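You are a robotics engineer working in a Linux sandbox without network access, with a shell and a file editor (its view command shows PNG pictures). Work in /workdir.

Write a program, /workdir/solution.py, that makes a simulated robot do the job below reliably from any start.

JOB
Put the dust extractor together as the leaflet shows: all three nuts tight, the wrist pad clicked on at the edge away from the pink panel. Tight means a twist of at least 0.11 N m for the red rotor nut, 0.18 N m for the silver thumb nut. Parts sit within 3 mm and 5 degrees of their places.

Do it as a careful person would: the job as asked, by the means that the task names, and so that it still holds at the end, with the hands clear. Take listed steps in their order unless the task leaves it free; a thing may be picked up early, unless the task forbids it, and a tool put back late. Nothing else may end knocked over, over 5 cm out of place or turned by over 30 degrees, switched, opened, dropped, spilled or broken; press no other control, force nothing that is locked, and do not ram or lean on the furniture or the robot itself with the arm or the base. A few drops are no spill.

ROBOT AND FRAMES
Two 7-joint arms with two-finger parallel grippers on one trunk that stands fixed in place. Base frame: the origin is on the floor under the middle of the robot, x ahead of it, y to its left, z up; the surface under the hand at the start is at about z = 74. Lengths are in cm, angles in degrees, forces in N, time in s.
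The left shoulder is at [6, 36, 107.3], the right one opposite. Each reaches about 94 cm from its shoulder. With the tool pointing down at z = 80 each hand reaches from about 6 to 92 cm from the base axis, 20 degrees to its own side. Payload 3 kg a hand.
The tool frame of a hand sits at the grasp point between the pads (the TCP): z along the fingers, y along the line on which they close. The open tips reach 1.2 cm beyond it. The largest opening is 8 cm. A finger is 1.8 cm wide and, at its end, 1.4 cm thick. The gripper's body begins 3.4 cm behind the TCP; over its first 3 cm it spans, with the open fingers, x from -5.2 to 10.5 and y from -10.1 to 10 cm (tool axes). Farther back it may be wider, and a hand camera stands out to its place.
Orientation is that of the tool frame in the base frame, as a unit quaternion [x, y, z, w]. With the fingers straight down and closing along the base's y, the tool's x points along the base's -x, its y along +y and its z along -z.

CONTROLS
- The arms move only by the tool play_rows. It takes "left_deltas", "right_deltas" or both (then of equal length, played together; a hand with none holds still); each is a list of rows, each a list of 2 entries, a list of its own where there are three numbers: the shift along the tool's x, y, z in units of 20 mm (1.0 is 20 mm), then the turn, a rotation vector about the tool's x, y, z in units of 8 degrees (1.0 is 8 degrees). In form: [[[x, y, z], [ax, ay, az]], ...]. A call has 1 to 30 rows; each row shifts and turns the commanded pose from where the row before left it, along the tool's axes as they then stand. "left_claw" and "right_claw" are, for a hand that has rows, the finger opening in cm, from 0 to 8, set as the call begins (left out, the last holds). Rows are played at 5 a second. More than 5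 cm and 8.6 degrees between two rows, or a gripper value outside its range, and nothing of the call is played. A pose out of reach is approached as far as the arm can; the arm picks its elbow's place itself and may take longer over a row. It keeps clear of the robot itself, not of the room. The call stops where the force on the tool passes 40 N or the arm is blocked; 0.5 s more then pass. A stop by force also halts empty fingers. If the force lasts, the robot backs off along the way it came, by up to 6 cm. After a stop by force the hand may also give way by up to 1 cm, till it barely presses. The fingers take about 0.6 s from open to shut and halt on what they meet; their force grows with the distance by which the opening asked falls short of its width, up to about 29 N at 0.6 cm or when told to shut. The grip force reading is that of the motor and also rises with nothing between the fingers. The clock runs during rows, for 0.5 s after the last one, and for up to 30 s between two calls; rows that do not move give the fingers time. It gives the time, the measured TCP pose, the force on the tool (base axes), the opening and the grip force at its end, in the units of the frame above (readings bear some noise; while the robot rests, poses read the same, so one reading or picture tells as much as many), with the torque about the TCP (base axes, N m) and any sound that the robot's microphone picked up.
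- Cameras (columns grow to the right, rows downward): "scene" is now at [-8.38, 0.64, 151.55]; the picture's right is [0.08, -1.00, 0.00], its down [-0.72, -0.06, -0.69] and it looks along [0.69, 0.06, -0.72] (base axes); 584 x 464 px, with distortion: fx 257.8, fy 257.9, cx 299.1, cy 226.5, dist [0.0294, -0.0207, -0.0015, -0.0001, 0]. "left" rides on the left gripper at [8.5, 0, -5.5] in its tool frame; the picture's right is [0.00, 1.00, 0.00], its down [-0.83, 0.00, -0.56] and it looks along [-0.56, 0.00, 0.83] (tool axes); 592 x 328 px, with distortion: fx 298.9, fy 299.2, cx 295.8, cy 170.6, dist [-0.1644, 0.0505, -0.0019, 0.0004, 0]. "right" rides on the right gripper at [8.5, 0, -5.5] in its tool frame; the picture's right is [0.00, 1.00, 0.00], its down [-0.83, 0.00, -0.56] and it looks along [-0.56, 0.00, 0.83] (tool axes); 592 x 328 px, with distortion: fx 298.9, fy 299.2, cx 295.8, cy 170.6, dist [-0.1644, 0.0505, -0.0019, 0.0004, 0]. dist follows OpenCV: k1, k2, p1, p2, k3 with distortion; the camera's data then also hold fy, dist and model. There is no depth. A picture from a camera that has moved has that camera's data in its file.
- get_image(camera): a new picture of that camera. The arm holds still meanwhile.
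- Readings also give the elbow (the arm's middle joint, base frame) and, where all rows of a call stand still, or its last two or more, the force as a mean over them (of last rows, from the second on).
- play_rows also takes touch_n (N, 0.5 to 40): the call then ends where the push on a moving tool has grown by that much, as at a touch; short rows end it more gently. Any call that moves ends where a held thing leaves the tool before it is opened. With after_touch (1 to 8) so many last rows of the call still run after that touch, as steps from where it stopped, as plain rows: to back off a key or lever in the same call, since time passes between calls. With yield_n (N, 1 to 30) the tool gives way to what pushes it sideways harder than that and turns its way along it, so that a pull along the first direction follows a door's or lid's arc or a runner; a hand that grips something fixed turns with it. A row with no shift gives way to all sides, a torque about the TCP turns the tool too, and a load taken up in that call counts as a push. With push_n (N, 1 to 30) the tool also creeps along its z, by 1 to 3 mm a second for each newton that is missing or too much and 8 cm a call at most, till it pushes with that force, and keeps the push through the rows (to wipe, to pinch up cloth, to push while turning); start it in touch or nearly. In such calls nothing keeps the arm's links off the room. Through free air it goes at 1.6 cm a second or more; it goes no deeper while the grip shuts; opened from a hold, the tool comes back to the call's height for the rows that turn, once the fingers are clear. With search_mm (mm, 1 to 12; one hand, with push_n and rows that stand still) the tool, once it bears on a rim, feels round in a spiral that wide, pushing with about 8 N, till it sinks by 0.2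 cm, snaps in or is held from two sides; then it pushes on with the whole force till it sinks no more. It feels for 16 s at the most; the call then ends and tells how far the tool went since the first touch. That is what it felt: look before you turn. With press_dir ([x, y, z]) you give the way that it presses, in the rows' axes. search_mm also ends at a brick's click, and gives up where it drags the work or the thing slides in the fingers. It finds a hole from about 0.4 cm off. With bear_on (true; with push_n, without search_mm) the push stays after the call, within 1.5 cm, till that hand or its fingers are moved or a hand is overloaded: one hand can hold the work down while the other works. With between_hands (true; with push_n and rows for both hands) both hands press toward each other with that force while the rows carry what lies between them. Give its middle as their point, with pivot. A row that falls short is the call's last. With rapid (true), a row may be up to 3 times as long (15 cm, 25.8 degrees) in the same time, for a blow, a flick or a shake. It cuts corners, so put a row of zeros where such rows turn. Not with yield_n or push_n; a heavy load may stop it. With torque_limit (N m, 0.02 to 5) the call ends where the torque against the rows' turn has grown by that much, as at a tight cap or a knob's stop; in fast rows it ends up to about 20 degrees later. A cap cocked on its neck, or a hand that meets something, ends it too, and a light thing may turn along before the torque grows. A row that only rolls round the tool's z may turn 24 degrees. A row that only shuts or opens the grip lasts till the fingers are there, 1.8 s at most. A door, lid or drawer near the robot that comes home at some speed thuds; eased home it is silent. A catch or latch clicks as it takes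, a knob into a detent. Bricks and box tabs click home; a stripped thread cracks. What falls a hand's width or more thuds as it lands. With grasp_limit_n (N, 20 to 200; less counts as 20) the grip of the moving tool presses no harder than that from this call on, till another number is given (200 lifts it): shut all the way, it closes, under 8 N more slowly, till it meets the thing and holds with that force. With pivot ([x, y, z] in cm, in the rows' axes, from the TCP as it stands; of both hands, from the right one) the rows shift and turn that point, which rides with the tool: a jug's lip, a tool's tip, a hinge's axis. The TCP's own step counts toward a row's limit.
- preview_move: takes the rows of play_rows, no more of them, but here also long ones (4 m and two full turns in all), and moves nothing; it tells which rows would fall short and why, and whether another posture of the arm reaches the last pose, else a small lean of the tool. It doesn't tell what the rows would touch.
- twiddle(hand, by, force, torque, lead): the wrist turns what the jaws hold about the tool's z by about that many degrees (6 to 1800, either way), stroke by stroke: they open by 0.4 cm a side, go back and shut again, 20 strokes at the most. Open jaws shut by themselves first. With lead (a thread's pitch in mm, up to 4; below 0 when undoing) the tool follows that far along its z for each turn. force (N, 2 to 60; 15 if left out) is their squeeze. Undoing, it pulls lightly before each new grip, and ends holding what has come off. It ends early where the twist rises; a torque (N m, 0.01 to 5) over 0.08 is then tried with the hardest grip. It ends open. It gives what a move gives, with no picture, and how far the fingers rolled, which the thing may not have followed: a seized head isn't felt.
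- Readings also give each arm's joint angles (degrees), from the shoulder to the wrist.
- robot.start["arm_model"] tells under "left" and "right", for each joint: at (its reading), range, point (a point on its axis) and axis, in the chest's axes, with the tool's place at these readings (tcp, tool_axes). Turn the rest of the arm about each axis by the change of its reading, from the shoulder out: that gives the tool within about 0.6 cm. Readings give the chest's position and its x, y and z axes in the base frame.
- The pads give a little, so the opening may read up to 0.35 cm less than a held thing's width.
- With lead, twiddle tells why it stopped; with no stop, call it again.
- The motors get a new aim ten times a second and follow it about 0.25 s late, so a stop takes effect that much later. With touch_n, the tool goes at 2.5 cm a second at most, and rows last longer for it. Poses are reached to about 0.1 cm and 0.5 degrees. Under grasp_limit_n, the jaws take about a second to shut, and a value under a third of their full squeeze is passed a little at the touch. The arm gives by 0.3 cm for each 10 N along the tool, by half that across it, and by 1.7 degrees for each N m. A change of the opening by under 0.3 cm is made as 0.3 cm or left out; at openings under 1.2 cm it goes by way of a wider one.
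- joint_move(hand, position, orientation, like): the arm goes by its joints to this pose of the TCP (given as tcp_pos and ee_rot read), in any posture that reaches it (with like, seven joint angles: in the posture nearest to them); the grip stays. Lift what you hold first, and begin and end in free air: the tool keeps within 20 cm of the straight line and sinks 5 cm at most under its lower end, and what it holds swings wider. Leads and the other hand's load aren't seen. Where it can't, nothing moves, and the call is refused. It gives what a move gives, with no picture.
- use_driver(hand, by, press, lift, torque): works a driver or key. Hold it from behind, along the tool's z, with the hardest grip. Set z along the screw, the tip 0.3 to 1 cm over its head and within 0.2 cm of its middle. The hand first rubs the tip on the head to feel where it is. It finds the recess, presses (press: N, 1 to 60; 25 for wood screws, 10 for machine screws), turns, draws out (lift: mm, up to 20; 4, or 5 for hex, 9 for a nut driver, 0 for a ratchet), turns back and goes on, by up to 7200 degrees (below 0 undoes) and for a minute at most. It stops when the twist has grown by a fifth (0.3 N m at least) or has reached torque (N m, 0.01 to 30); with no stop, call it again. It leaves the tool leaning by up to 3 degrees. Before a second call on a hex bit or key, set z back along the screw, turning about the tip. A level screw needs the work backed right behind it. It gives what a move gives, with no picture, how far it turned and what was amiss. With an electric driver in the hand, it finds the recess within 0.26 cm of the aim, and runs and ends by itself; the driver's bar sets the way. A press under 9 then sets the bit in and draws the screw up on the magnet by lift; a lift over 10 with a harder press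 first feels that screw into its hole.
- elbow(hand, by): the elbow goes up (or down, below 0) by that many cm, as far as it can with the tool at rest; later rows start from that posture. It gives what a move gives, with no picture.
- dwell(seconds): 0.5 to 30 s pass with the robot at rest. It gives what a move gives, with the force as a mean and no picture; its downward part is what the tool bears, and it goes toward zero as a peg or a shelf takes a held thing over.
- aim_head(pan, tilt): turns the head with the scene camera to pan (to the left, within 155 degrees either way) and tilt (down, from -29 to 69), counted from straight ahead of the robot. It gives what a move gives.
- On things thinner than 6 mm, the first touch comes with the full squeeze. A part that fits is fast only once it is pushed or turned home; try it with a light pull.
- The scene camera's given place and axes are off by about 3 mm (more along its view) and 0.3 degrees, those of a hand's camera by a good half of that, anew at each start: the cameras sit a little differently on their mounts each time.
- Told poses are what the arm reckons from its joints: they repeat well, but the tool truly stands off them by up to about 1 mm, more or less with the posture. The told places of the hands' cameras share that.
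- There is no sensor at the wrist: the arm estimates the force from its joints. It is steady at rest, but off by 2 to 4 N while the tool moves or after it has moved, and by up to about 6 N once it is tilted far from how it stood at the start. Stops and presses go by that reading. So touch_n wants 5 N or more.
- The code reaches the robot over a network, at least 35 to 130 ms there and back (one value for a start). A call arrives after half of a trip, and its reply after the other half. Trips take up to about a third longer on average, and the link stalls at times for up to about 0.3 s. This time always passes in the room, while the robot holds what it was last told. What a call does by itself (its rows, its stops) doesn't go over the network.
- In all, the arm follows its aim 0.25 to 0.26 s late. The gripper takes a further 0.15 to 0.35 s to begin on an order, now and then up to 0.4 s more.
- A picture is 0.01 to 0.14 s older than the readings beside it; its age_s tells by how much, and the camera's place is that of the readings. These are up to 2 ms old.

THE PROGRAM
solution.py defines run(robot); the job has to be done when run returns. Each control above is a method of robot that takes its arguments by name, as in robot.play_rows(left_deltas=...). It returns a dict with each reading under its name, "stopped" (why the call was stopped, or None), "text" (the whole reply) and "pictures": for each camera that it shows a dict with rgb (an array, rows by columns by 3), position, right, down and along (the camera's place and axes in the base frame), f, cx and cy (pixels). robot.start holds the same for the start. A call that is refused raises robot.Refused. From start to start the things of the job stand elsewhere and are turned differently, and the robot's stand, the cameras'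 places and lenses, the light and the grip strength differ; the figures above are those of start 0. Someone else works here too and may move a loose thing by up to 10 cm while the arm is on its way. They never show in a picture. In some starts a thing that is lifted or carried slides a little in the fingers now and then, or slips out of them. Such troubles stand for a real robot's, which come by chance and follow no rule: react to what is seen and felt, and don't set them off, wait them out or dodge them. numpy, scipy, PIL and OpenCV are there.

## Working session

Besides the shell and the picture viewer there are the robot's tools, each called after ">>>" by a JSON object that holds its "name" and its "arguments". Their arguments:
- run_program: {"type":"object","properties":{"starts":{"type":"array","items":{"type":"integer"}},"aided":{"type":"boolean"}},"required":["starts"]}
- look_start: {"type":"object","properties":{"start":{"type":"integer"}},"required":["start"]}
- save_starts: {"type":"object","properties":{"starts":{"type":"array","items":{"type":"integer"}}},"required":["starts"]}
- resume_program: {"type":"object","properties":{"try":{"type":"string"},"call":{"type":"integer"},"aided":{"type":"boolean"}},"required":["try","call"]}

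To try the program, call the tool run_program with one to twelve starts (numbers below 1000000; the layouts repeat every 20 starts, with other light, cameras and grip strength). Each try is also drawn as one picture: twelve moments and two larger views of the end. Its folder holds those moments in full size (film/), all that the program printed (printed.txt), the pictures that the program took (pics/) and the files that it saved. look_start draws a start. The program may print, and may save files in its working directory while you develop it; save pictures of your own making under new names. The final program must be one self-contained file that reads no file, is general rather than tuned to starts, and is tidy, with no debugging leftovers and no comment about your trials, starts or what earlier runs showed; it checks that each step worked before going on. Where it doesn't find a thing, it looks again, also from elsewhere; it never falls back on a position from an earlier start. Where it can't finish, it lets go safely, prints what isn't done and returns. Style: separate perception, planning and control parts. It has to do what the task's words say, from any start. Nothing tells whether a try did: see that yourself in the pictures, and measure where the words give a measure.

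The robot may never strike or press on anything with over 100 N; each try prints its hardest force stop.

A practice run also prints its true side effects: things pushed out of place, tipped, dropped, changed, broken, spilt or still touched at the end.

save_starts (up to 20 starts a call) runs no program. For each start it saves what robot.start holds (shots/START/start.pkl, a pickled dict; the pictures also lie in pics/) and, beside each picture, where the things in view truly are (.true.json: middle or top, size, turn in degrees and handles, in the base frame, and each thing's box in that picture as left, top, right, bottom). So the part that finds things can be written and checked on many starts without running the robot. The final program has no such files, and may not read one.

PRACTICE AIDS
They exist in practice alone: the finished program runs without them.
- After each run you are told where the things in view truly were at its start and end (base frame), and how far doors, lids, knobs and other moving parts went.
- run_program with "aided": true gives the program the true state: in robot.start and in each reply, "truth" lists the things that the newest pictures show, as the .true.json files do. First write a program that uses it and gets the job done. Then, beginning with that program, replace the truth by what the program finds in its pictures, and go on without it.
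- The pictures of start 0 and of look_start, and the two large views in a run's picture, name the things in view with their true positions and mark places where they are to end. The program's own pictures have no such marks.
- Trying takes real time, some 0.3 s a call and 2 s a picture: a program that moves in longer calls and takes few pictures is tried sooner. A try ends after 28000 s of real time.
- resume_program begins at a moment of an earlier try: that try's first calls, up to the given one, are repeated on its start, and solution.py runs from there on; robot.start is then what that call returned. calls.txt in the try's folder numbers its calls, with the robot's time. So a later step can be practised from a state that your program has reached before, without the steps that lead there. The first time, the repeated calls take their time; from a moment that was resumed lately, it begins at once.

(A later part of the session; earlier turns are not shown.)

```bash
cd /workdir && cat src/c_view.py src/d_search.py
```

```text
# ----------------------------------------------------------------------------
# Perception
# ----------------------------------------------------------------------------

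TABLE, BOARD_TOP = 74.0, 74.8
WORKSPACE = np.array([[22.0, -62.0], [95.0, 62.0]])
FINGER_TIP = [(x, y, z) for x in (-1.05, 1.05) for y in (-0.12, 1.6) for z in (-1.0, 1.3)]
FINGER_ROOT = [(x, y, z) for x in (-1.3, 1.3) for y, z in ((-0.1, -0.6), (1.7, 0.0), (0.2, -4.0), (3.0, -4.0))]


class View:
    """One picture, with its camera's place and the pixels that the hand hides."""

    def __init__(self, picture, tool, opening, mount):
        self.image = cv2.GaussianBlur(picture["rgb"].astype(np.float32), (0, 0), 0.6)
        self.focal = np.array([picture["f"], picture["fy"]])
        self.centre = np.array([picture["cx"], picture["cy"]])
        self.distortion = picture["dist"]
        axes = np.stack([picture[name] for name in ("right", "down", "along")], 1)
        self.told = Pose(picture["position"], Rotation.from_matrix(axes).as_matrix())
        self.camera = self.told @ mount
        self.tool = tool
        red, green, blue = np.log(self.image + 8).transpose(2, 0, 1)
        lightness = (red + green + blue) / 3 - np.log(np.percentile(self.image.mean(2), 60) + 8)
        self.colour = np.float32(np.stack([lightness, red - green, blue - green], -1))
        self.fields = {}
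        self.free = np.zeros(self.image.shape[:2], np.uint8)
        self.free[3:-3, 3:-3] = 1
        for side in (-1, 1):
            for piece in (FINGER_TIP, FINGER_ROOT):
                self.hide(tool.apply((np.array(piece) + [0, opening / 2, 0]) * [1, side, 1]))

    def project(self, points):
        """The pixels at which these points show."""
        local = (points - self.camera.p) @ self.camera.R
        depth = np.maximum(local[..., 2], 0.1)
        x, y = local[..., 0] / depth, local[..., 1] / depth
        k1, k2, p1, p2, k3 = self.distortion
        r2 = np.minimum(x * x + y * y, 3.0)
        gain = 1 + r2 * (k1 + r2 * (k2 + r2 * k3))
        bent = [x * gain + 2 * p1 * x * y + p2 * (r2 + 2 * x * x), y * gain + p1 * (r2 + 2 * y * y) + 2 * p2 * x * y]
        return np.stack(bent, -1) * self.focal + self.centre

    def hide(self, points):
        """Marks what lies behind the hull of these points as not seen."""
        pixels = np.clip(self.project(points), -5000, 5000).astype(np.int32)
        cv2.fillConvexPoly(self.free, cv2.convexHull(pixels), 0)
        self.fields = {}

    def sample(self, image, pixels):
        pixels = np.clip(pixels, -1000, 2000).astype(np.float32)
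        return cv2.remap(image, pixels, None, cv2.INTER_LINEAR, borderMode=cv2.BORDER_REPLICATE)

    def in_picture(self, pixels):
        return np.all((pixels > 0) & (pixels < self.free.shape[::-1]), -1)

    def sees(self, pixels):
        height, width = self.free.shape
        column, row = (np.clip(pixels[..., i], 0, size - 1).astype(int) for i, size in enumerate((width, height)))
        return self.free[row, column] > 0

    def shows(self, part):
        """The share of a part's outline that is in view."""
        return self.sees(self.project(part.hull())).mean()

    def scale_at(self, point):
        """Pixels to the cm."""
        return self.focal[0] / np.linalg.norm(self.camera.p - point)

    def colours(self, points):
        """The colours at those of the points that show."""
        pixels = self.project(points)
        return self.sample(self.colour, pixels[None])[0][self.sees(pixels)]

    def likeness(self, kind):
        """Two pictures: how well each pixel has the kind's colour (0 to 1), and its tint."""
        if kind not in self.fields:
            low, high = np.float32(kind.colour).T
            off = np.maximum(np.maximum(low - self.colour, self.colour - high), 0).sum(-1)
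            self.fields[kind] = np.exp(-(off / 0.2) ** 2), np.log(self.image + 8) @ np.float32(kind.tint)
        return self.fields[kind]

    def edge_field(self, blur):
        """The direction of the picture's edges, as the cosine and sine of twice their angle, blurred."""
        blur = max(1, round(2 * blur)) / 2
        if blur not in self.fields:
            gy, gx = np.gradient(self.image, axis=(0, 1))
            xx, yy, xy = (gx * gx).sum(2), (gy * gy).sum(2), (gx * gy).sum(2)
            doubled = np.stack([xx - yy, 2 * xy], -1) * (self.free / (xx + yy + 8.0 ** 2))[..., None]
            self.fields[blur] = cv2.GaussianBlur(doubled.astype(np.float32), (0, 0), blur)
        return self.fields[blur]

    def trace(self, edges):
        """The edge points that should show, with their pixels and unit normals in the picture."""
        edges = edges.where(edges.shown_to(self.camera.p))
        pixels = self.project(edges.point)
        run = self.project(edges.point + 0.01 * edges.along) - pixels
        keep = self.sees(pixels)
        return edges.point[keep], pixels[keep], unit(run[keep])[:, ::-1] * [1, -1]

    def nearest_edges(self, pixels, normals, reach):
        """For each pixel: how far along its normal the picture has an edge, and how clear that is (0 to 1)."""
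        steps = np.arange(-reach - 1.0, reach + 1.01, 0.5)
        line = pixels[:, None] + steps[:, None] * normals[:, None]
        beside = (normals[:, ::-1] * [1, -1])[:, None]
        left, centre, right = (self.sample(self.image, line + k * beside) for k in (-1.2, 0, 1.2))
        colours = (left + centre + right) / 3
        slope = np.linalg.norm(colours[:, 2:] - colours[:, :-2], axis=2)
        sideways = np.linalg.norm(left - right, axis=2)[:, 2:-2] / 2.4
        before, middle, after = slope[:, :-2], slope[:, 1:-1], slope[:, 2:]
        peak = (middle >= before) & (middle > after)
        merit = peak * np.sqrt(middle) * np.exp(-0.5 * (steps[2:-2] / (0.7 * reach)) ** 2)
        pick = np.arange(len(pixels)), merit.argmax(1)
        before, middle, after = before[pick], middle[pick], after[pick]
        offset = steps[2:-2][pick[1]] + 0.25 * (after - before) / np.maximum(2 * middle - before - after, 1e-6)
        found = peak[pick]
        return np.where(found, offset, 0.0), found * middle ** 2 / (middle ** 2 + (3 * sideways[pick]) ** 2 + 4.0 ** 2)


def edge_equations(view, edges, origin, reach):
    """Pixel offsets to the picture's edges, their clearness and their slopes for the body's and the camera's motion."""
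    points, pixels, normals = view.trace(edges)
    if len(points) == 0:
        return np.zeros(0), np.zeros(0), np.zeros((0, 12))
    offset, clear = view.nearest_edges(pixels, normals, reach)
    push = np.stack([((view.project(points + 0.01 * axis) - pixels) * normals).sum(1) * 100 for axis in np.eye(3)], 1)
    body = [push, np.radians(np.cross(points - origin, push))]
    camera = [-push @ view.camera.R, -np.radians(np.cross(points - view.camera.p, push)) @ view.camera.R]
    return offset, clear, np.hstack(body + camera)


def fit(edges, start, views, slack, reaches=(5, 3, 2, 2), axes=np.eye(3), mount_slack=None):
    """Moves a model from a starting pose onto the pictures' edges.

    slack says how far it is expected to be off: three shifts and three turns, along the given axes.
    With mount_slack the camera's seat on the hand is fitted as well and the views are corrected.
    """
    slack = np.r_[slack, mount_slack or np.full(6, 1e-5)]
    change, pose = np.zeros(12), start
    cameras = [view.camera for view in views]
    for reach in reaches:
        placed = edges.placed(pose)
        offset, clear, slopes = map(np.concatenate, zip(*(edge_equations(v, placed, pose.p, reach) for v in views)))
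        slopes[:, :3], slopes[:, 3:6] = slopes[:, :3] @ axes, slopes[:, 3:6] @ axes
        step = np.zeros(12)
        for tolerance in np.array([1.0, 0.5, 0.3, 0.25]) * reach:
            weight = clear / (1 + ((offset - slopes @ step) / tolerance) ** 2)
            normal = slopes.T @ (slopes * weight[:, None]) + np.diag(slack ** -2)
            step = np.linalg.solve(normal, slopes.T @ (weight * offset) - change / slack ** 2)
        change += step
        pose = Pose(start.p + axes @ change[:3], rotation(axes @ change[3:6]) @ start.R)
        for view, camera in zip(views, cameras):
            view.camera = camera @ Pose(change[6:9], rotation(change[9:]))
    return pose


def support(edges, pose, view, least=0.0, evenly=False):
    """The share of the model's edges in view that a picture confirms; less if under the least share is in view.

    With evenly, edges of all directions have to be confirmed, which mere stripes cannot do.
    """
    placed = edges.placed(pose)
    _, pixels, normals = view.trace(placed)
    if len(pixels) < 3:
        return 0.0
    offset, clear = view.nearest_edges(pixels, normals, 3)
    confirmed = clear * np.exp(-0.5 * offset ** 2)
    share = confirmed.mean()
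    if evenly:
        found, wanted = (abs(np.linalg.det(normals.T * weights @ normals)) for weights in (confirmed, 1))
        share = min(share, np.sqrt(found / max(wanted, 1e-6)))
    return float(share * len(pixels) / max(len(pixels), least * placed.shown_to(view.camera.p).sum()))


FAINT, LIKELY, SURE = 0.3, 0.45, 0.62   # merits of a sighting


def grid(*spans):
    """All combinations of evenly spaced values; each span is (half range, count)."""
    values = [np.linspace(-half, half, count) if count > 1 else [0.0] for half, count in spans]
    return np.stack(np.meshgrid(*values), -1).reshape(-1, len(spans))


def scan(edges, start, views, shifts, turns, blur, pivot=(0, 0, 0)):
    """Tries all these shifts and turns about a pivot in the body. Returns each turn's best pose, best first."""
    fields = [view.edge_field(blur * view.scale_at(start.p)) for view in views]
    ranked = []
    for turn in turns:
        R = rotation(turn) @ start.R
        pose = Pose(start.apply(pivot) - R @ pivot, R)
        placed = edges.placed(pose)
        total, count = np.zeros(len(shifts)), 10
        for view, edge_field in zip(views, fields):
            points, _, normals = view.trace(placed)
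            if len(points):
                every = len(points) // 90 + 1
                nx, ny = normals[::every].T
                sampled = view.sample(edge_field, view.project(points[::every] + shifts[:, None]))
                total += every * (sampled[..., 0] @ (nx * nx - ny * ny) + sampled[..., 1] @ (2 * nx * ny))
                count += len(points)
        ranked.append((total.max() / count, pose.shifted(shifts[total.argmax()])))
    return [pose for _, pose in sorted(ranked, key=lambda entry: -entry[0])]


def colour_match(kind, pose, view):
    """The share of the kind's spots in view that have its colour."""
    if kind is PAD and pose.tilt > 135:
        kind, pose = UPTURNED_PAD, pose @ PAD_FLIP
    pixels = view.project(pose.apply(kind.spots))
    matches = view.sample(view.likeness(kind)[0], pixels[None])[0][view.sees(pixels)]
    telling = 0.85 if kind is UPTURNED_PAD else 1.0   # many things are white
    return telling * min(1.0, matches.sum() / max(0.8 * len(matches), 1))


def bore_match(nut, view):
    """How clearly the end of a nut that faces the camera shows a dark bore, from 0 to 1."""
    facing = unit(view.camera.p - nut.centre) @ nut.pose.R[:, 2]
    end = UP * nut.size[2] * (facing > 0)
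    middle, around = (view.colours(nut.pose.apply(circle(radius, 0).point + end))[:, 0] for radius in (0.11, 0.62))
    if abs(facing) < 0.25 or min(len(middle), len(around)) < 10:
        return 0.0
    return np.clip((np.percentile(around, 10) - middle.mean()) / 0.25, 0, 1)


def agreement(part, view, least=0.0):
    """How well one picture bears a part out, from 0 to 1."""
    kind = part.kind
    return support(kind.edges, part.pose, view, least, kind is SILVER_NUT) * colour_match(kind, part.pose, view)


def merit(part, views):
    """How sure it is that a part lies as given, from 0 to 1. In one view of three or more it may be covered."""
    views = [view for view in views if view.shows(part) > 0.3]
    best = sorted(agreement(part, view, 0.5) for view in views)[len(views) > 2:]
    bored = max([0] + [bore_match(part, view) for view in views]) if part.kind is SILVER_NUT else 1
    return sum(best) / max(len(best), 1.5) * bored


def distinct(sightings):
    """The sightings, as merit and part, best first and without repeats of one part."""
    kept = []
    for sighting in sorted(sightings, key=lambda entry: -entry[0]):
        if all(other.aside(sighting[1].centre) > 0.3 for _, other in kept):
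            kept.append(sighting)
    return kept


def candidates(kind, view, area, floor):
    """Rough level poses at which the picture has the kind's contour, found in a top view of it."""
    cell = np.clip(kind.size[1] / 12, 0.1, 0.3)
    margin = int(kind.radius / cell) + 2
    x, y = np.meshgrid(*(np.arange(a - margin * cell, b + margin * cell, cell) for a, b in zip(*area)), indexing="ij")
    pixels = view.project(np.stack([x, y, np.full_like(x, floor + kind.contour.point[:, 2].mean())], -1))
    blur = 0.4 * cell * view.focal[0] / max(view.camera.p[2] - floor, 10)
    slope = np.stack(np.gradient(view.sample(cv2.GaussianBlur(view.likeness(kind)[1], (0, 0), blur), pixels)), -1)
    slope *= view.sees(pixels)[..., None] / np.sqrt((slope ** 2).sum(-1, keepdims=True) + 0.04 ** 2)
    slope = cv2.GaussianBlur(slope.astype(np.float32), (0, 0), 0.8)

    yaws = np.arange(0, kind.period, 40 / kind.radius) if kind.period else np.zeros(1)
    scores = []
    for yaw in yaws:
        contour = kind.contour.placed(Pose.level((0, 0, 0), yaw))
        template = np.zeros((2 * margin + 1, 2 * margin + 1, 2), np.float32)
        rows, columns = (np.round(contour.point[:, :2] / cell).astype(int) + margin).T
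        np.add.at(template, (rows, columns), np.cross(UP, contour.along)[:, :2] / len(rows))
        scores.append(cv2.matchTemplate(slope, template, cv2.TM_CCORR))
    best, turn = np.max(scores, 0), np.argmax(scores, 0)
    peaks = np.argwhere((best == ndimage.maximum_filter(best, int(kind.size[1] / cell) | 1)) & (best > 0.12))
    peaks = sorted(map(tuple, peaks), key=lambda peak: -best[peak])[:3 if kind.period else 10]
    return [Pose.level([*(area[0] + np.array(peak) * cell), floor], yaws[turn[peak]]) for peak in peaks]


NUT_LEANS = [(0, 0, 0)] + [lean * np.array([np.cos(a), np.sin(a), 0])
                           for lean, count in ((22, 8), (44, 14)) for a in np.arange(count) * 2 * np.pi / count]


def settle(kind, rough, views, depth):
    """Turns a rough pose from the first view, which may be too high by depth, into a fitted part, with its merit."""
    shown = views[:1] + [view for view in views[1:] if view.shows(Part(kind, rough)) > 0.6]
    towards = views[0].camera.p - rough.p
    if kind.period:
        yaws = grid((0, 1), (0, 1), (25 / kind.radius, 5))
        rough = scan(kind.edges, rough, views[:1], grid((0.75, 7), (0.75, 7), (0, 1)), yaws, 0.12)[0]
        shifts, turns, slack, tries = grid((0.2, 5), (0.2, 5), (0, 1)), yaws / 2, (0.5, 0.5, 0.4, 3, 3, 3), 1
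    else:
        shifts, turns, slack, tries = grid((0.6, 9), (0.6, 9), (0, 1)), NUT_LEANS, (0.5, 0.5, 0.2, 10, 10, 0.01), 3
    shifts = np.vstack([shifts - drop * towards / towards[2] for drop in np.arange(0, depth + 0.01, 0.4)])
    starts = scan(kind.edges, rough, shown, shifts, turns, 0.06, UP * kind.size[2] / 2)[:tries]
    parts = [Part(kind, fit(kind.edges, start, shown, slack, (4, 3, 2, 2))) for start in starts]
    return max(((merit(part, views), part) for part in parts), key=lambda entry: entry[0])


def find_level(kind, views, area, floor=BOARD_TOP, depth=BOARD_TOP - TABLE):
    """Parts that rest about level at a floor's height or up to depth lower, as merit and part, best first."""
    sightings = []
    for first in views:
        ordered = [first] + [view for view in views if view is not first]
        for rough in candidates(kind, first, area, floor):
            known = any(sure > SURE and part.pose.gap(rough) < 1 for sure, part in sightings)
            if not known and colour_match(kind, rough, first) > 0.02:
                sightings.append(settle(kind, rough, ordered, depth))
    return distinct(sightings)


def lookalikes(part):
    """The poses in which a part has much the same outline, the most upright first."""
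    kind, R, middle, rolls = part.kind, part.pose.R, UP * part.size[2] / 2, [(0, 0, 0)]
    if kind is PAD:
        across = unit(np.cross(UP, R[:, 0]))
        R, rolls = np.c_[R[:, 0], across, np.cross(R[:, 0], across)], [(roll, 0, 0) for roll in (0, 180, 90, -90)]
    elif kind in (RED_NUT, SILVER_NUT, CARTRIDGE):
        middle, rolls = UP * 0.63 if kind is CARTRIDGE else middle, rolls + [(0, 180, 0)]
    turns = sorted((R @ rotation(roll) for roll in rolls), key=lambda turn: -turn[2, 2])
    return [Pose(part.pose.apply(middle) - turn @ middle, turn) for turn in turns]


def rate(kind, turns, places, view, blur):
    """A rough merit of many poses at once, which forgives errors of about blur."""
    eyes = np.einsum("nij,ni->nj", turns, view.camera.p - places)
    colour, tint = view.likeness(kind)

    def pixels_of(points):
        return view.project((turns @ np.transpose(points)).transpose(0, 2, 1) + places[:, None])

    def mean(values, pixels, shown):
        seen = view.sees(pixels) & shown
        return (values * seen).sum(1) / (0.7 * seen.sum(1) + 0.3 * shown.sum(1) + 1)

    pixels = pixels_of(kind.spots)
    score = 0.5 * mean(view.sample(colour, pixels), pixels, np.ones(pixels.shape[:2], bool))
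    contour = kind.contour.thinned(32)
    inner, outer = (pixels_of(contour.point + side * blur * np.cross(UP, contour.along)) for side in (1, -1))
    contrast = np.tanh((view.sample(tint, inner) - view.sample(tint, outer)) / 0.15)
    score += min(1, 2 * blur) * mean(contrast, outer, contour.shown_to(eyes))
    if blur < 0.13 * kind.size[1] + 0.1:
        edges = kind.edges.thinned(90)
        pixels = pixels_of(edges.point)
        x, y = unit(pixels_of(edges.point + 0.05 * edges.along) - pixels).transpose(2, 0, 1)
        field = view.sample(view.edge_field(0.5 * blur * view.scale_at(places.mean(0))), pixels)
        score += 2 * mean(field[..., 0] * (y * y - x * x) - field[..., 1] * 2 * x * y, pixels, edges.shown_to(eyes))
    return score


class Search:
    """Finds a part in any attitude: many random guesses are rated, and the best are improved by ever finer kicks."""

    def __init__(self, kind, views, area, floors, barred):
        """floors holds the least and the greatest height of its foot; barred tells where its middle cannot be."""
        self.kind, self.views, self.area, self.floors, self.barred = kind, views, area, floors, barred
        self.middle = UP * kind.size[2] / 2
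        self.random = np.random.default_rng(0)

    def depth(self, turns):
        """How far the lowest point lies under the middle."""
        return Block(self.kind.size, Pose()).extent(turns[:, 2])

    def guesses(self, count):
        """Random turns and middles, with level poses on the lowest floor the most common."""
        random, (low, high) = self.random, self.floors
        steepest = random.choice([0, 60, 180 if self.kind.size[1] < 3 else 30], count)
        angles = random.random((count, 3)) * np.c_[np.full(count, 360), steepest, np.full(count, 360)]
        turns = Rotation.from_euler("ZYZ", angles, degrees=True).as_matrix()
        foot = low + random.random(count) * random.choice([min(high - low, 1), high - low], count)
        return turns, np.c_[random.uniform(*self.area, (count, 2)), foot + self.depth(turns)]

    def rate(self, turns, centres, blur):
        places, foot = centres - turns @ self.middle, centres[:, 2] - self.depth(turns)
        batches = [slice(start, start + 2000) for start in range(0, len(turns), 2000)]
        scores = sum(np.concatenate([rate(self.kind, turns[batch], places[batch], view, blur) for batch in batches])
                     for view in self.views)
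        return scores - np.maximum(abs(foot - np.clip(foot, *self.floors)) - 0.3, 0) - 9 * self.barred(centres)

    def improve(self, turns, centres, blur, brood=24):
        """Kicks each pose in several random ways and keeps the best of its brood."""
        shape = len(turns), brood
        kicks = self.random.normal(0, blur, (*shape, 6)) * self.random.uniform(0.2, 1, (*shape, 1))
        kicks[:, 0] = 0
        centres = (centres[:, None] + kicks[..., :3]).reshape(-1, 3)
        swings = Rotation.from_rotvec(kicks[..., 3:].reshape(-1, 3) / (0.6 * self.kind.radius))
        turns = swings.as_matrix() @ turns.repeat(brood, 0)
        scores = self.rate(turns, centres, blur).reshape(-1, brood)
        best = scores.argmax(1) + brood * np.arange(len(scores))
        return turns[best], centres[best], scores.max(1)

    def sightings(self):
        """The best poses found, as merit and part, best first."""
        blur = min(1.5, 0.35 * self.kind.size[1])
        turns, centres = self.guesses(int(np.clip(np.prod(self.area[1] - self.area[0]) * 120 / blur, 3e4, 4e5)))
        scores = self.rate(turns, centres, blur)
        for keep, blur in zip((600, 300, 150, 80, 40, 20), np.geomspace(blur, 0.1 + 0.008 * self.kind.size[1], 6)):
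            order = np.argsort(-scores)[:10 * keep]
            _, group = np.unique(np.round(centres[order, :2] / self.kind.size[1]), return_inverse=True, axis=0)
            crowded = np.array([np.sum(group[:i] == group[i]) for i in range(len(order))]) >= keep / 6
            order = order[~crowded][:keep]
            turns, centres = turns[order], centres[order]
            for _ in range(3):
                turns, centres, scores = self.improve(turns, centres, blur)
        found = self.fitted(Pose(centre - turn @ self.middle, turn) for turn, centre in zip(turns, centres))
        return distinct(found + self.fitted(pose for _, part in found[:3] for pose in lookalikes(part)))

    def fitted(self, starts):
        slack = (0.5, 0.5, 0.5, 5, 5, 5)
        parts = [Part(self.kind, fit(self.kind.edges, start, self.views, slack, (4, 3, 2, 2))) for start in starts]
        return distinct((merit(part, self.views), part) for part in parts)


def area_around(p, reach):
    """The least and the greatest x and y of a square on the table."""
    return np.clip(p[:2], *WORKSPACE) + np.array([[-reach], [reach]])


def find(kind, looks, floors=(TABLE, BOARD_TOP), barred=lambda centres: False):
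    """Sightings of a part, as merit and part, best first. A look holds some views and the area to search in them."""
    sightings = [sighting for views, area in looks for sighting in find_level(kind, views, area)
                 if not barred(sighting[1].centre)]
    if floors[1] > BOARD_TOP + 1 or all(sure < SURE for sure, _ in sightings):
        sightings += [sighting for look in looks for sighting in Search(kind, *look, floors, barred).sightings()]
    if kind is PAD and all(sure < SURE for sure, _ in sightings):
        upturned = find(UPTURNED_PAD, looks, floors, barred)
        sightings += [(sure, Part(PAD, part.pose @ PAD_FLIP)) for sure, part in upturned]
    return [(sure, part) for sure, part in distinct(sightings) if sure > FAINT and not barred(part.centre)]
```

```bash
cd /workdir && cat src/e_scene.py; sed -n 1,200p src/f_plan.py
```

```text
STEEP = 8.0      # a nut that seems to lean less than this lies flat
TOPPLED = 60.0   # a part that leans more than this does not fall back on its underside
NO_TURN = np.zeros((1, 3))


def find_extractor(cover, looks):
    """The housing's pose, found by the topmost large part on it; None if that is not seen."""
    sightings = distinct(sum((find_level(cover.kind, *look, TABLE + cover.seat[2], 0) for look in looks), []))
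    if not sightings or sightings[0][0] < LIKELY:
        return None
    pose = sightings[0][1].pose
    return Pose.level([*pose.p[:2], TABLE], pose.yaw)


def find_loose(kinds, looks, likelihood):
    """The likeliest part for each of these kinds. Large ones come first and are then blanked out."""
    parts = []
    for kind in sorted(kinds, key=lambda kind: -kind.radius):
        sightings = distinct((sure * likelihood(part), part) for sure, part in find(kind, looks))
        if sightings and sightings[0][0] > 0:
            parts.append(sightings[0][1].levelled())
            for view in sum((views for views, _ in looks), []):
                view.hide(parts[-1].hull())
    return parts


def find_boards(views, parts):
    """The two largest patches of wood, joined across the parts that lie on them."""
    x, y = np.meshgrid(*(np.arange(low, high, 0.5) for low, high in WORKSPACE.T), indexing="ij")
    cells = np.stack([x, y, np.full_like(x, BOARD_TOP)], -1)
    wood = np.zeros(x.shape, bool)
    for view in views:
        pixels = view.project(cells)
        warmth = -np.diff(np.log(view.image + 8), axis=2)
        warmth = view.sample(warmth - np.median(warmth, (0, 1)), pixels)
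        wood |= view.in_picture(pixels) & np.all(warmth > (0.05, 0.16), -1)
    wood = ndimage.binary_opening(wood, iterations=2)
    laden = np.any([wood] + [part.aside(cells) < 0 for part in parts], 0)
    labels, _ = ndimage.label(ndimage.binary_dilation(laden, iterations=4))
    boards = []
    for label in np.argsort(np.bincount(labels[wood]))[::-1][:2]:
        patch = cells[wood & (labels == label)][:, :2].astype(np.float32)
        if len(patch) > 300:
            middle, (length, width), yaw = cv2.minAreaRect(patch)
            size = length / 2 + 0.25, width / 2 + 0.25, BOARD_TOP - TABLE
            boards.append(Block(size, Pose.level((*middle, TABLE), yaw)))
    return boards


def track(edges, expected, view, slack, trials, axes=np.eye(3), pivot=(0, 0, 0)):
    """Fits a model that should be near a known pose. Returns the pose and the share of its edges that agree.

    Two trials give the shifts and turns of a plain and of a freer move. Each counts only if it fits clearly better.
    """
    starts = [scan(edges, expected, [view], shifts @ axes.T, turns @ axes.T, 0.1, pivot)[0] for shifts, turns in trials]
    poses = [fit(edges, start, [view], slack, (6, 4, 3, 2, 2), axes) for start in [expected] + starts]
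    shares = np.array([support(edges, pose, view) for pose in poses])
    best = np.argmax(shares - [0, 0.06, 0.14])
    return poses[best], shares[best]


def track_level(kind, expected, view):
    """The same for a part that lies level at a known height."""
    shifts = grid((0.9, 13), (0.9, 13), (0, 1))
    trials = (shifts, NO_TURN), (shifts, grid((0, 1), (0, 1), (4.5, 7)))
    return track(kind.edges, expected, view, (0.3, 0.3, 0.1, 0.1, 0.1, 1), trials)


def track_held(kind, expected, view):
    """The same for a part between the fingers, which can sink, slide along the pads and swing between them."""
    slack = (0.3, 0.1, 0.15, 0.5, 0.5 if kind is PAD else 2, 1)
    turns = grid((0, 1), (18, 13), (4, 3) if kind is GRILLE else (0, 1))
    trials = (np.outer(np.linspace(-0.6, 1.6, 12), UP), NO_TURN), (grid((1, 11), (0, 1), (0.9, 10)) + 0.3 * UP, turns)
    return track(kind.edges, expected, view, slack, trials, view.tool.R, expected.inverse().apply(view.tool.p))


def track_extractor(housing, cover, view):
    """The housing's pose, measured by the topmost large part on it; None if that is not seen."""
    pose, share = track_level(cover.kind, cover.place(housing), view)
    return Pose.level(pose.p - UP * cover.seat[2], pose.yaw) if share > 0.4 else None


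def calibrate(kind, pose, views):
    """The camera's true seat on the hand, from views of one part all round; None if they disagree."""
    pose = fit(kind.edges, pose, views, (1, 1, 0.01, 0.01, 0.01, 3), (8, 5, 3, 2, 2), mount_slack=[0.2] * 6)
    if min(support(kind.edges, pose, view) for view in views) < 0.5:
        return None
    return views[0].told.inverse() @ views[0].camera


def shows_pink_panel(housing, view):
    """Whether the housing's wall on its -y side is the pink one."""
    colours = view.colours(housing.apply(grid((5, 11), (0, 1), (0.6, 3)) + [0, -7, 2.3]))
    return np.median(colours[:, 1] + colours[:, 2]) > 0.25


def with_pegs_ahead(grille, view):
    """The grille's pose, turned so that the plain edge with the pegs is on its +y side."""
    across = grid((2.5, 60), (0, 1), (0, 1))
    bands = [view.colours(grille.apply(across + [0, y, 0.28]))[:, 0] for y in (-4.7, 4.7)]
    slotted, plain = (abs(np.diff(band)).mean() if len(band) > 20 else 0.08 for band in bands)
    return grille if slotted > plain else grille @ HALF_TURN


def refine(part, views):
    """A part's pose from several views. A part that is nearly level is taken to lie flat, on a floor if one is near."""
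    kind = part.kind
    slack = (0.4, 0.4, 0.3, 0.5 if kind is PAD else 4, 4, 2)
    part = Part(kind, fit(kind.edges, part.pose, views, slack, (6, 4, 3, 2, 2), part.pose.R))
    if part.pose.tilt > (3 if kind.period else STEEP):
        return part.pose
    pose = part.levelled().pose
    drop = min((pose.p[2] - floor for floor in (TABLE, BOARD_TOP)), key=abs)
    pose = pose.raised(-drop if abs(drop) < 0.35 else 0)
    return fit(kind.edges, pose, views, (0.4, 0.4, 0.01, 0.01, 0.01, 2), (4, 3, 2, 2))


def attitude(part, views):
    """The pose of a part that was found, told apart from those that look like it."""
    poses = [refine(Part(part.kind, pose), views) for pose in lookalikes(part)]
    pose = max(poses, key=lambda pose: merit(Part(part.kind, pose), views) + 0.03 * pose.R[2, 2])
    return with_pegs_ahead(pose, max(views, key=lambda view: view.shows(part))) if part.kind is GRILLE else pose


def judge_seat(kind, seat, view, play):
    """Whether a part is seen on its seat, or no more than play above it."""
    turns = np.arange(0, kind.period, 4) if kind is ROTOR else [0]
    shifts = grid((0.1, 3), (0.1, 3), (play / 2, 4)) + UP * play / 2
    start = scan(kind.edges, seat, [view], shifts, np.outer(turns, UP), 0.08)[0]
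    pose = fit(kind.edges, start, [view], (0.1, 0.1, 0.3, 1, 1, 2), (6, 4, 3, 2, 2))
    sure = agreement(Part(kind, pose), view)
    return sure > 0.35 and pose.gap(seat) < 0.3 and -0.6 < pose.p[2] - seat.p[2] < play + 0.4 and pose.tilt < 4


# ----------------------------------------------------------------------------
# Planning
# ----------------------------------------------------------------------------

class Setback(Exception):
    """A step did not go as planned and has to be taken up anew."""


class Lost(Setback):
    """A thing is not where it was last seen."""


TROUBLES = (Setback, ValueError, IndexError, cv2.error)   # a picture that makes no sense can also end a computation


@dataclass(eq=False)
class Step:
    """One part's way into the extractor. Places are in the housing's frame, with the pink panel on its -y side."""
    kind: Kind
    seat: tuple          # where its underside ends up
    entry: float         # the height at which it meets its shaft, studs, bay or pegs
    rest: float          # the height at which a light push ends
    twist: float = 0.0   # the twist that a nut needs

    def place(self, housing):
        return housing @ Pose(self.seat)


COVERS = (HOUSING, FRAME, GRILLE)
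SMALL = (RED_NUT, SILVER_NUT, PAD, TOPPLED_HOLDS[PAD])   # held by their outer sides
STAND = Step(HOUSING, (0, 0, 0), 0, 0)
LEAFLET = [
    Step(ROTOR, (0, 0, 1.4), 4.6, 1.4),
    Step(RED_NUT, (0, 0, 3.3), 4.4, 3.95, 0.11),
    Step(FRAME, (0, 0, 4.6), 9.2, 4.6),
    Step(CARTRIDGE, (3.3, 0, 4.9), 7.4, 4.9),
    Step(CARTRIDGE, (-3.3, 0, 4.9), 7.4, 4.9),
    Step(GRILLE, (0, 0, 7.4), 9.2, 7.4),
    Step(SILVER_NUT, (STUD_X, 0, 7.7), 9.2, 8.3, 0.18),
    Step(SILVER_NUT, (-STUD_X, 0, 7.7), 9.2, 8.3, 0.18),
    Step(PAD, (0, 5.2, 7.7), 8.5, 7.85),
]

DOWN = rotation([0, 180, 0])
CARRY_HEIGHT = 84.8   # of a carried part's underside: just over the studs
REACH = 77.0          # from the shoulder, seen from above
NEAR = 38.0           # nearer the shoulder than this, the arm reaches only with its elbow swung aside
FAR = 56.0            # from here on, raising the elbow cannot take it over the shoulder
HAND_RADIUS = 11.4
WRIST = (0, 0, -21)
MEETING = (58, 0, 97)   # where one hand passes a part to the other
FROM_BELOW = 140.0   # a part that is turned this far in the fingers is righted by passing it on
LAYING_LEANS = (-20, 70)   # how far the hand can lean over a board, toward its camera and away from it
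# Places of the left camera, and its angle under the horizon, for the first survey and for those that follow.
VIEWPOINTS = [[(42, 16, 112, 80), (43, 33, 112, 80), (58, 32, 111, 78), (60, 15, 111, 76)],
              [(46, 38, 104, 80), (60, 36, 104, 76), (64, 4, 106, 80), (46, 6, 104, 82)]]


def hand_pose(p, heading):
    """The tool pointing down. At heading 0 its camera is on the robot's side."""
    return Pose(p, rotation([0, 0, heading]) @ DOWN)


def heading_of(tool):
    return Pose(R=tool.R @ DOWN).yaw


def lean_of(tool):
    return 180 - tool.tilt


def is_sideways(in_hand):
    """Whether a part in the hand is held by its top and its underside."""
    return abs(in_hand.R[1, 2]) > 0.7


def finger_points(opening):
    """Points round both fingers, at their tips and higher up, in the tool frame."""
    finger = [grid((half, 3), (thick / 2, 3), (0, 1)) + [0, (opening + thick) / 2, z]
              for half, thick, z in ((0.9, 1.4, 1.2), (1.0, 1.7, 0.0), (1.2, 2.3, -1.7))]
    return np.vstack(finger + [np.multiply(points, [1, -1, 1]) for points in finger])


BODY_POINTS = np.vstack([
    grid((2.3, 5), (10.1, 15), (0, 1)) + [0, 0, -3.4],      # the underside of the gripper's body
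    grid((3.3, 2), (10.1, 15), (0, 1)) + [0, 0, -6.5],      # its flanks
    grid((1.1, 3), (2.4, 4), (0, 1)) + [-4.1, 0, -4.4],     # its plug
    grid((1.6, 3), (2.4, 4), (0, 1)) + [8.9, 0, -4.6],      # the camera
    grid((2.8, 4), (3.3, 4), (0, 1)) + [7.7, 0, -6.5],      # its bracket
    grid((5.5, 3), (5.5, 3), (6, 3)) + [0, 0, -19]])        # the wrist

# What stands up from a fitted part, as x, y, radius and height.
POSTS = {HOUSING: [(STUD_X, 0, 0.6, 9.3), (-STUD_X, 0, 0.6, 9.3), (0, 0, 0.5, 4.6)],
         ROTOR: [(0, 0, 1.7, 1.9), (0, 0, 5.6, 0.7)],
         GRILLE: [(0, -0.5, 0.9, 1.6), (PEG_X, 5.2, 0.4, 1.1), (-PEG_X, 5.2, 0.4, 1.1)],
         SILVER_NUT: [(0, 0, 1.3, 1.3)]}
# The height of the extractor's top face under each cover.
DECKS = {HOUSING: 4.55, FRAME: 7.35, GRILLE: 7.7}


class Extractor(Block):
    """The room that the extractor takes up, as far as it is built."""

    def __init__(self, pose, cover, done):
        super().__init__(HOUSING.size, pose)
        self.cover = cover
        self.posts = [np.add(post, np.insert(step.seat, 2, 0)) for step in done for post in POSTS.get(step.kind, [])]

    def wall_distance(self, points, rise=1.0):
        """The distance from its body, in which the housing's well or the frame's bays are hollow."""
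        x, y, z = np.moveaxis(self.pose.inverse().apply(points), -1, 0)
        distance = np.maximum(self.aside(points), rise * (z - DECKS[self.cover]))
        if self.cover is HOUSING:
            return np.maximum(distance, 6.05 - np.hypot(x, y))
        if self.cover is FRAME:
            return np.maximum(distance, np.minimum(2.9 - abs(abs(x) - 3.3), 6.2 - abs(y)))
        return distance

    def distance(self, points, rise=1.0):
        x, y, z = np.moveaxis(self.pose.inverse().apply(points), -1, 0)
        posts = [np.maximum(np.hypot(x - u, y - v) - radius, rise * (z - top)) for u, v, radius, top in self.posts]
        return np.min([self.wall_distance(points, rise)] + posts, 0)


@dataclass(eq=False)
class Arm:
    """Where an arm reaches and how far its wrist rolls."""
    side: str
    shoulder: np.ndarray
    roll_range: np.ndarray

    @property
    def sign(self):
        return 1 if self.side == "left" else -1

    def reach_to(self, points):
        return np.linalg.norm((points - self.shoulder)[..., :2], axis=-1)

    def bearing(self, p):
        return np.degrees(np.arctan2(p[1] - self.shoulder[1], p[0] - self.shoulder[0]))

    def towards(self, p, reach):
        """The place at that reach on the way to a point, but not to the outer side of the shoulder."""
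        return self.shoulder + rotation([0, 0, -self.sign * max(-self.sign * self.bearing(p), 0)]) @ [reach, 0, 0]

    def posture(self, tool, inward):
        """Rough joint angles for a hand pose, with the elbow over the arm or swung inward."""
        turn = -self.sign * self.bearing(tool.p)
        upright = np.array([turn, 10, 0, 135, 0, 40, turn + self.sign * self.heading(tool)])
        return upright + inward * np.array([85, 30, -90, 10, 55, 10, -35])

    def headings(self, p, margin=15.0):
        """The lowest and the highest heading that the hand can take there."""
        return np.sort(self.bearing(p) + self.sign * self.roll_range) + [margin, -margin]

    def heading(self, tool):
        """A pose's heading, counted the way that the wrist can turn to it."""
        return nearest_angle(heading_of(tool), self.headings(tool.p).mean())

    def strain(self, tool):
        """A price for a hand pose. A leaning hand must not take the wrist too near, too far or out to the side."""
        low, high = self.headings(tool.p)
        heading, wrist = self.heading(tool), tool.apply(WRIST)
        reach, aside = self.reach_to(tool.p), self.sign * tool.p[1]
        excess = [min(reach, NEAR + 6) - self.reach_to(wrist), self.reach_to(wrist) - max(reach, REACH),
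                  self.sign * wrist[1] - max(aside, 40)]
        return abs(heading - self.bearing(tool.p)) + 1000 * (not low < heading < high) + 60 * max(0, *excess)

    def over(self, p, z, turn=0.0):
        """The hand above a place, or as near to it as it reaches, turned that far from its easiest heading."""
        way = (p - self.shoulder) * min(1.0, REACH / self.reach_to(p))
        return hand_pose([*(self.shoulder + way)[:2], z], self.bearing(p) + turn)

    def facing(self, p, z, turn):
        """The hand turned that far from its easiest heading, with its camera on a place."""
        return self.over(p - rotation([0, 0, self.bearing(p) + turn]) @ [0.45 * (z - p[2]) - 4, 0, 0], z, turn)

    def rest_pose(self):
        return hand_pose([52, self.shoulder[1], 100], 0)

    def offering(self, in_hand):
        """The hand before the robot, turned so that the other one can come level at the part's top or end."""
        turn = -90 * self.sign
        return Pose(MEETING, rotation([0, 0, turn] if is_sideways(in_hand) else [turn, 0, 0]) @ DOWN)

    def viewpoints(self, count):
        """Hand poses for a survey, after that many earlier ones."""
        for x, y, z, elevation in VIEWPOINTS[count % len(VIEWPOINTS)]:
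            R = rotation([0, elevation - 55.8, 0]) @ DOWN
            yield Pose([x, self.sign * y, z] - R @ [8.5, 0, -5.5], R)

    def free_headings(self, housing, p):
        """The headings between which the hand can turn at a place on the extractor."""
        if p[2] < TABLE + 7:   # down in the well, the gripper's body has to stay between the studs
            return nearest_angle(housing.yaw, self.headings(p).mean(), 180) + np.array([-55.0, 55.0])
        return np.clip(self.bearing(p) + np.array([-130.0, 130.0]), *self.headings(p, 25))

    def easy_heading(self, housing, p):
```

```bash
cd /workdir && sed -n 201,440p src/f_plan.py
```

```text
        return np.clip(self.bearing(p), *(self.free_headings(housing, p) + [15, -15]))


class Scene:
    """What is known of the table and of the job's progress."""

    def __init__(self, arms):
        self.arms = arms
        self.housing = None
        self.loose = []
        self.boards = []
        self.refuted = []   # sightings that a close look did not bear out
        self.failed = []    # grasps that did not work
        self.done = [STAND]

    @property
    def pending(self):
        return [step for step in LEAFLET if step not in self.done]

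    @property
    def cover(self):
        """The topmost fitted part that is as large as the housing."""
        return [step for step in self.done if step.kind in COVERS][-1]

    @property
    def handle(self):
        """The topmost fitted part in the extractor's middle."""
        return [step for step in self.done if step.seat[:2] == (0, 0)][-1]

    @property
    def extractor(self):
        return Extractor(self.housing, self.cover.kind, self.done)

    def x_limits(self):
        """The stretch of the table that the boards show to be free, with the edge before it and the leaflet behind."""
        xs = np.concatenate([block.footprint()[:, 0] for block in self.boards + self.loose] or [WORKSPACE[:, 0]])
        return xs.min() - 1, xs.max() + 4

    def parts(self, kind):
        return [part for part in self.loose if part.kind is kind]

    def next_part(self, kind):
        """The part to take next. One that was not seen on the table is looked for on the extractor."""
        if len(self.parts(kind)) < sum(step.kind is kind for step in self.pending):
            self.loose.insert(0, Part(kind, self.housing.raised(HOUSING.size[2])))
        return self.parts(kind)[0]

    def likelihood(self, part):
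        """A weight for a sighting: parts lie on the boards or near them."""
        away = min([board.aside(part.centre) for board in self.boards] or [0])
        refuted = any(other.kind is part.kind and other.pose.gap(part.pose) < 2 for other in self.refuted)
        return 0 if refuted else np.exp(-max(away, 0) / 25)

    def refute(self, part):
        """Notes that a part is not where it seemed to be. If not even on the extractor, all sightings count again."""
        self.refuted = [] if self.extractor.aside(part.centre) < 0 else self.refuted + [Part(part.kind, part.pose)]

    def bars(self, part, centres):
        """Whether a part's middle cannot be at these places, for the extractor's walls or another of its kind."""
        fitted = [Part(step.kind, step.place(self.housing)) for step in self.done]
        twins = [other for other in self.loose + fitted if other.kind is part.kind and other is not part]
        return np.min([self.extractor.wall_distance(centres)] + [twin.distance(centres) for twin in twins], 0) < -0.3

    def arm_for(self, p):
        return min(self.arms, key=lambda arm: arm.reach_to(p))


def as_taken(part):
    """A part as the hand takes it: a toppled pad or cartridge counts as an upright one that is held by its sides."""
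    if part.kind in TOPPLED_HOLDS and part.pose.tilt > TOPPLED:
        return Part(TOPPLED_HOLDS[part.kind], lookalikes(part)[0])
    return part


def grasps(part, spacing=15.0):
    """The hand poses that hold a part in the usual way."""
    headings = part.kind.headings or np.arange(0, 180, spacing) - part.pose.yaw
    return [part.pose @ hand_pose(part.kind.grip, heading + turn) for heading in headings for turn in (0, 180)]


@dataclass
class Grasp:
    tool: Pose
    opening: float
    drawback: float   # the price of departing from the usual grasp


def variants(kind, tool):
    """A usual grasp and makeshifts of it: swung between the fingers, set off to one side, less deep or less open."""
    depth = kind.grip[2] - kind.size[2] / 2
    upright = np.degrees(np.arctan2(-tool.R[2, 0], -tool.R[2, 2]))
    swings = [0] + ([upright + more for more in (-20, 0, 20, 35) if abs(upright + more) > 3] if kind in SMALL else [])
    asides = (0, -0.35, 0.35, -0.7, 0.7) if kind in SMALL else [0]
    for swing in swings:
        swung = tool @ Pose((0, 0, depth), rotation([0, swing, 0])) @ Pose((0, 0, -depth))
        swing = nearest_angle(swing)
        unrighted = min(abs(swing - np.clip(swing, *LAYING_LEANS)), max(FROM_BELOW + 15 - abs(swing), 0))
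        if lean_of(swung) < 45:
            for aside, back, narrow in itertools.product(asides, (0, 0.35), (0, 0.7)):
                drawback = 100 * (abs(swing) > STEEP) + min(abs(swing), 90) + 8 * unrighted
                drawback += 300 * aside ** 2 + 250 * back + 70 * narrow
                yield Grasp(swung @ Pose((aside, 0, -back)), kind.opening - narrow, drawback)


def seating(scene, arm, step, in_hand):
    """The hand pose that puts a part, held like this, on its seat with the least strain."""
    seat = step.place(scene.housing)
    if not step.kind.headings:
        tool = seat @ in_hand.inverse()
        turns = [arm.easy_heading(scene.housing, tool.p) - heading_of(tool)]
    else:
        turns = [0] if step.kind is GRILLE else [0, 180]
    return min((seat @ Pose.level((0, 0, 0), turn) @ in_hand.inverse() for turn in turns), key=arm.strain)


def crowding(scene, part, tool, opening):
    """A price for how near the hand comes to anything but the part."""
    others = [other for other in scene.loose if other is not part] + [scene.extractor] + scene.boards
    fingers, body = tool.apply(finger_points(opening)), tool.apply(BODY_POINTS)

    def room(points, rise):
        return min([rise * (points[:, 2].min() - TABLE)] + [other.distance(points, rise).min() for other in others])

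    finger_room, body_room = room(fingers, 6), room(body, 1)
    return (600 * max(0.3 - finger_room, 0) + 80 * max(0.85 - finger_room, 0)
            + 600 * max(0.3 - body_room, 0) + 60 * max(1.5 - body_room, 0)
            + 75 * max(body[:, 0].max() - scene.x_limits()[1], 0))


def best_grasp(scene, arm, step, part, present=None):
    """The grasp that is clear of the part's neighbours, easy at both ends and near the hand's present heading."""
    best, least, taken = None, np.inf, as_taken(part)
    for usual in grasps(taken, 6):
        base = arm.strain(seating(scene, arm, step, usual.inverse() @ taken.pose))
        if part.kind is GRILLE:
            base += 4 * abs(nearest_angle(heading_of(usual) - part.pose.yaw - GRILLE.headings[0], 0, 180))
        for grasp in variants(taken.kind, usual):
            tool = grasp.tool
            turn = 0 if present is None else abs(arm.heading(tool) - arm.heading(present))
            repeats = sum(np.linalg.norm(failed.p - tool.p) < 0.7 and abs(failed.R[:, 1] @ tool.R[:, 1]) > 0.98
                          for failed in scene.failed)
            cost = base + grasp.drawback + 2 * lean_of(tool) + 1.5 * turn + 150 * repeats + arm.strain(tool)
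            if cost < least and (cost := cost + crowding(scene, part, tool, grasp.opening)) < least:
                best, least = grasp, cost
    if best is None:
        raise Setback("it lies so that the hand cannot take it")
    return best


def taking_over(part, giver):
    """The grasp on a part that another hand holds out: at its end, or from the top beside or across that hand."""
    if is_sideways(giver.inverse() @ part.pose):
        ends = [Pose(UP * part.size[2] / 2, rotation([0, way, 0])) @ Pose((0, 0, -4.4)) for way in (90, -90)]
        end = max((part.pose @ end for end in ends), key=lambda tool: tool.R[:, 2] @ giver.R[:, 0])
        tools = [end, end @ HALF_TURN]
    elif part.kind.period:
        tools = [tool @ Pose((2.6 * (part.kind is PAD), 0, 0)) for tool in grasps(part)]
    else:
        tools = [tool for tool in grasps(part, 5) if abs(tool.R[:, 1] @ giver.R[:, 1]) < 0.05]
    return min(tools, key=lambda tool: tool.R[0, 0] - tool.R[2, 0])   # with its camera toward the robot, or on top


def shortfall(lacks):
    """The sum of those lacks that are above zero."""
    return sum(np.maximum(lack, 0) for lack in lacks)


def hindrance(scene, step, part, shifts):
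    """For each shift of the extractor: by how many cm the step's hand would lack reach or room."""
    arm = scene.arm_for(part.pose.p)
    places = step.place(scene.housing).p + shifts
    tools = [tool for tool in grasps(as_taken(part), 30) if arm.strain(tool) < 1000 and lean_of(tool) < 45]
    bodies = np.array([tool.apply(np.vstack([BODY_POINTS, finger_points(part.kind.opening)[::4]])) for tool in tools]
                      or [part.hull()])
    room = scene.extractor.distance(bodies - shifts[:, None, None]).min(2).max(1)
    overreach = [arm.reach_to(places) - REACH, places[:, 0] + HAND_RADIUS - scene.x_limits()[1]]
    return shortfall(overreach + [1.5 - room, 15 * (room < 0.4)])


def slide_plan(scene):
    """The shift that brings the extractor to where the steps to come can be done; None if it can stay."""
    if any(scene.extractor.aside(part.centre) < 0 for part in scene.loose):
        return None
    shifts = grid((15, 31), (10, 21), (0, 1))
    lengths = np.linalg.norm(shifts, axis=1)
    lack = np.zeros(len(shifts))
    for step in scene.pending:
        lacks = [hindrance(scene, step, part, shifts) for part in scene.parts(step.kind)]
        lack += np.max(lacks or [0], 0) * (3 if step is scene.pending[0] else 1)
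    swept = scene.extractor.footprint() + np.linspace(0, 1, 6)[:, None, None, None] * shifts[:, None]
    rooms = [block.aside(swept) for block in scene.boards + scene.loose] + [swept[..., 0] - scene.x_limits()[0]]
    room = np.min(rooms, axis=(0, 3))
    free = room.min(0) >= np.minimum(room[0] - 0.1, 1.5)
    best, stay = np.where(free, 10 * lack + lengths, np.inf).argmin(), lengths.argmin()
    return shifts[best] if lack[stay] - lack[best] > 2.5 else None


def free_spot(scene, arm, part, wanted):
    """A clear place on a board on the arm's side, as near as may be to where a part is wanted."""
    kind, others = part.kind, [other for other in scene.loose if other is not part]
    shifts = grid((30, 61), (30, 61), (0, 1))
    level = Part(kind, Pose.level([*wanted.p[:2], BOARD_TOP], wanted.yaw))
    outlines, places = level.footprint() + shifts[:, None], level.pose.p + shifts
    margin = 2.5 if kind in SMALL or part.pose.tilt > TOPPLED else 0.5
    overhang = np.min([board.aside(outlines).max(1) for board in scene.boards] or [0], 0) - min(kind.size[:2]) / 3
    room = np.min([block.aside(outlines).min(1) for block in others + [scene.extractor]], 0)
    covers = np.any([level.aside(other.centre - shifts) < 0 for other in others] or [False], 0)
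    reach = arm.reach_to(places)
    needs = [overhang + margin, margin - room, 3 * covers, reach - REACH, -arm.sign * places[:, 1]]
    from_edge = outlines[..., 0].min(1) - scene.x_limits()[0]
    wishes = [NEAR + 5 - reach, HAND_RADIUS - scene.extractor.aside(places), 8 - from_edge]
    return places[np.argmin(np.linalg.norm(shifts, axis=1) + 30 * shortfall(needs) + 4 * shortfall(wishes))]


def laying(scene, arm, part, in_hand):
    """The hand pose that lays a held part on a free spot, as nearly level as the hand can lean.

    A part that hangs steeply is tipped out a little over the board, near the shoulder, with the wrist beyond it.
    """
    kind, wanted = part.kind, as_taken(part).pose
    steep = wanted.tilt > TOPPLED
    if steep:
        wanted = Pose.level(arm.towards(wanted.p, NEAR + 8), arm.bearing(wanted.p))
    spot, middle = free_spot(scene, arm, part, wanted), Part(kind, in_hand).centre
    heading = heading_of(part.pose @ in_hand.inverse())

    def option(turn, lean):
        R = rotation([0, 0, heading + turn]) @ DOWN @ rotation([0, lean, 0])
        tool = Pose(spot + UP * part.extent((R @ in_hand.R)[2]) - R @ middle, R)
        fall = max(BOARD_TOP + 1.2 - tool.apply(BODY_POINTS)[:, 2].min(), 0)
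        tool = tool.raised(fall)
        tilt = as_taken(Part(kind, tool @ in_hand)).pose.tilt
        sideways = abs(arm.bearing(tool.apply(WRIST)) - arm.bearing(tool.p))
        cost = 10 * tilt + 3 * lean_of(tool) + 6 * fall ** 2 + 5 * sideways + arm.strain(tool)
        return cost + crowding(scene, part, tool.raised(0.6), kind.opening), tool

    turns = range(0, 360, 20) if steep or not kind.period else [0]
    leans = range(LAYING_LEANS[0], LAYING_LEANS[1] + 1, 10)
    return min(itertools.starmap(option, itertools.product(turns, leans)), key=lambda entry: entry[0])[1]
```

```bash
cd /workdir && cp -r src old/src_v7 && ./mk
```

```text
(no output)
```

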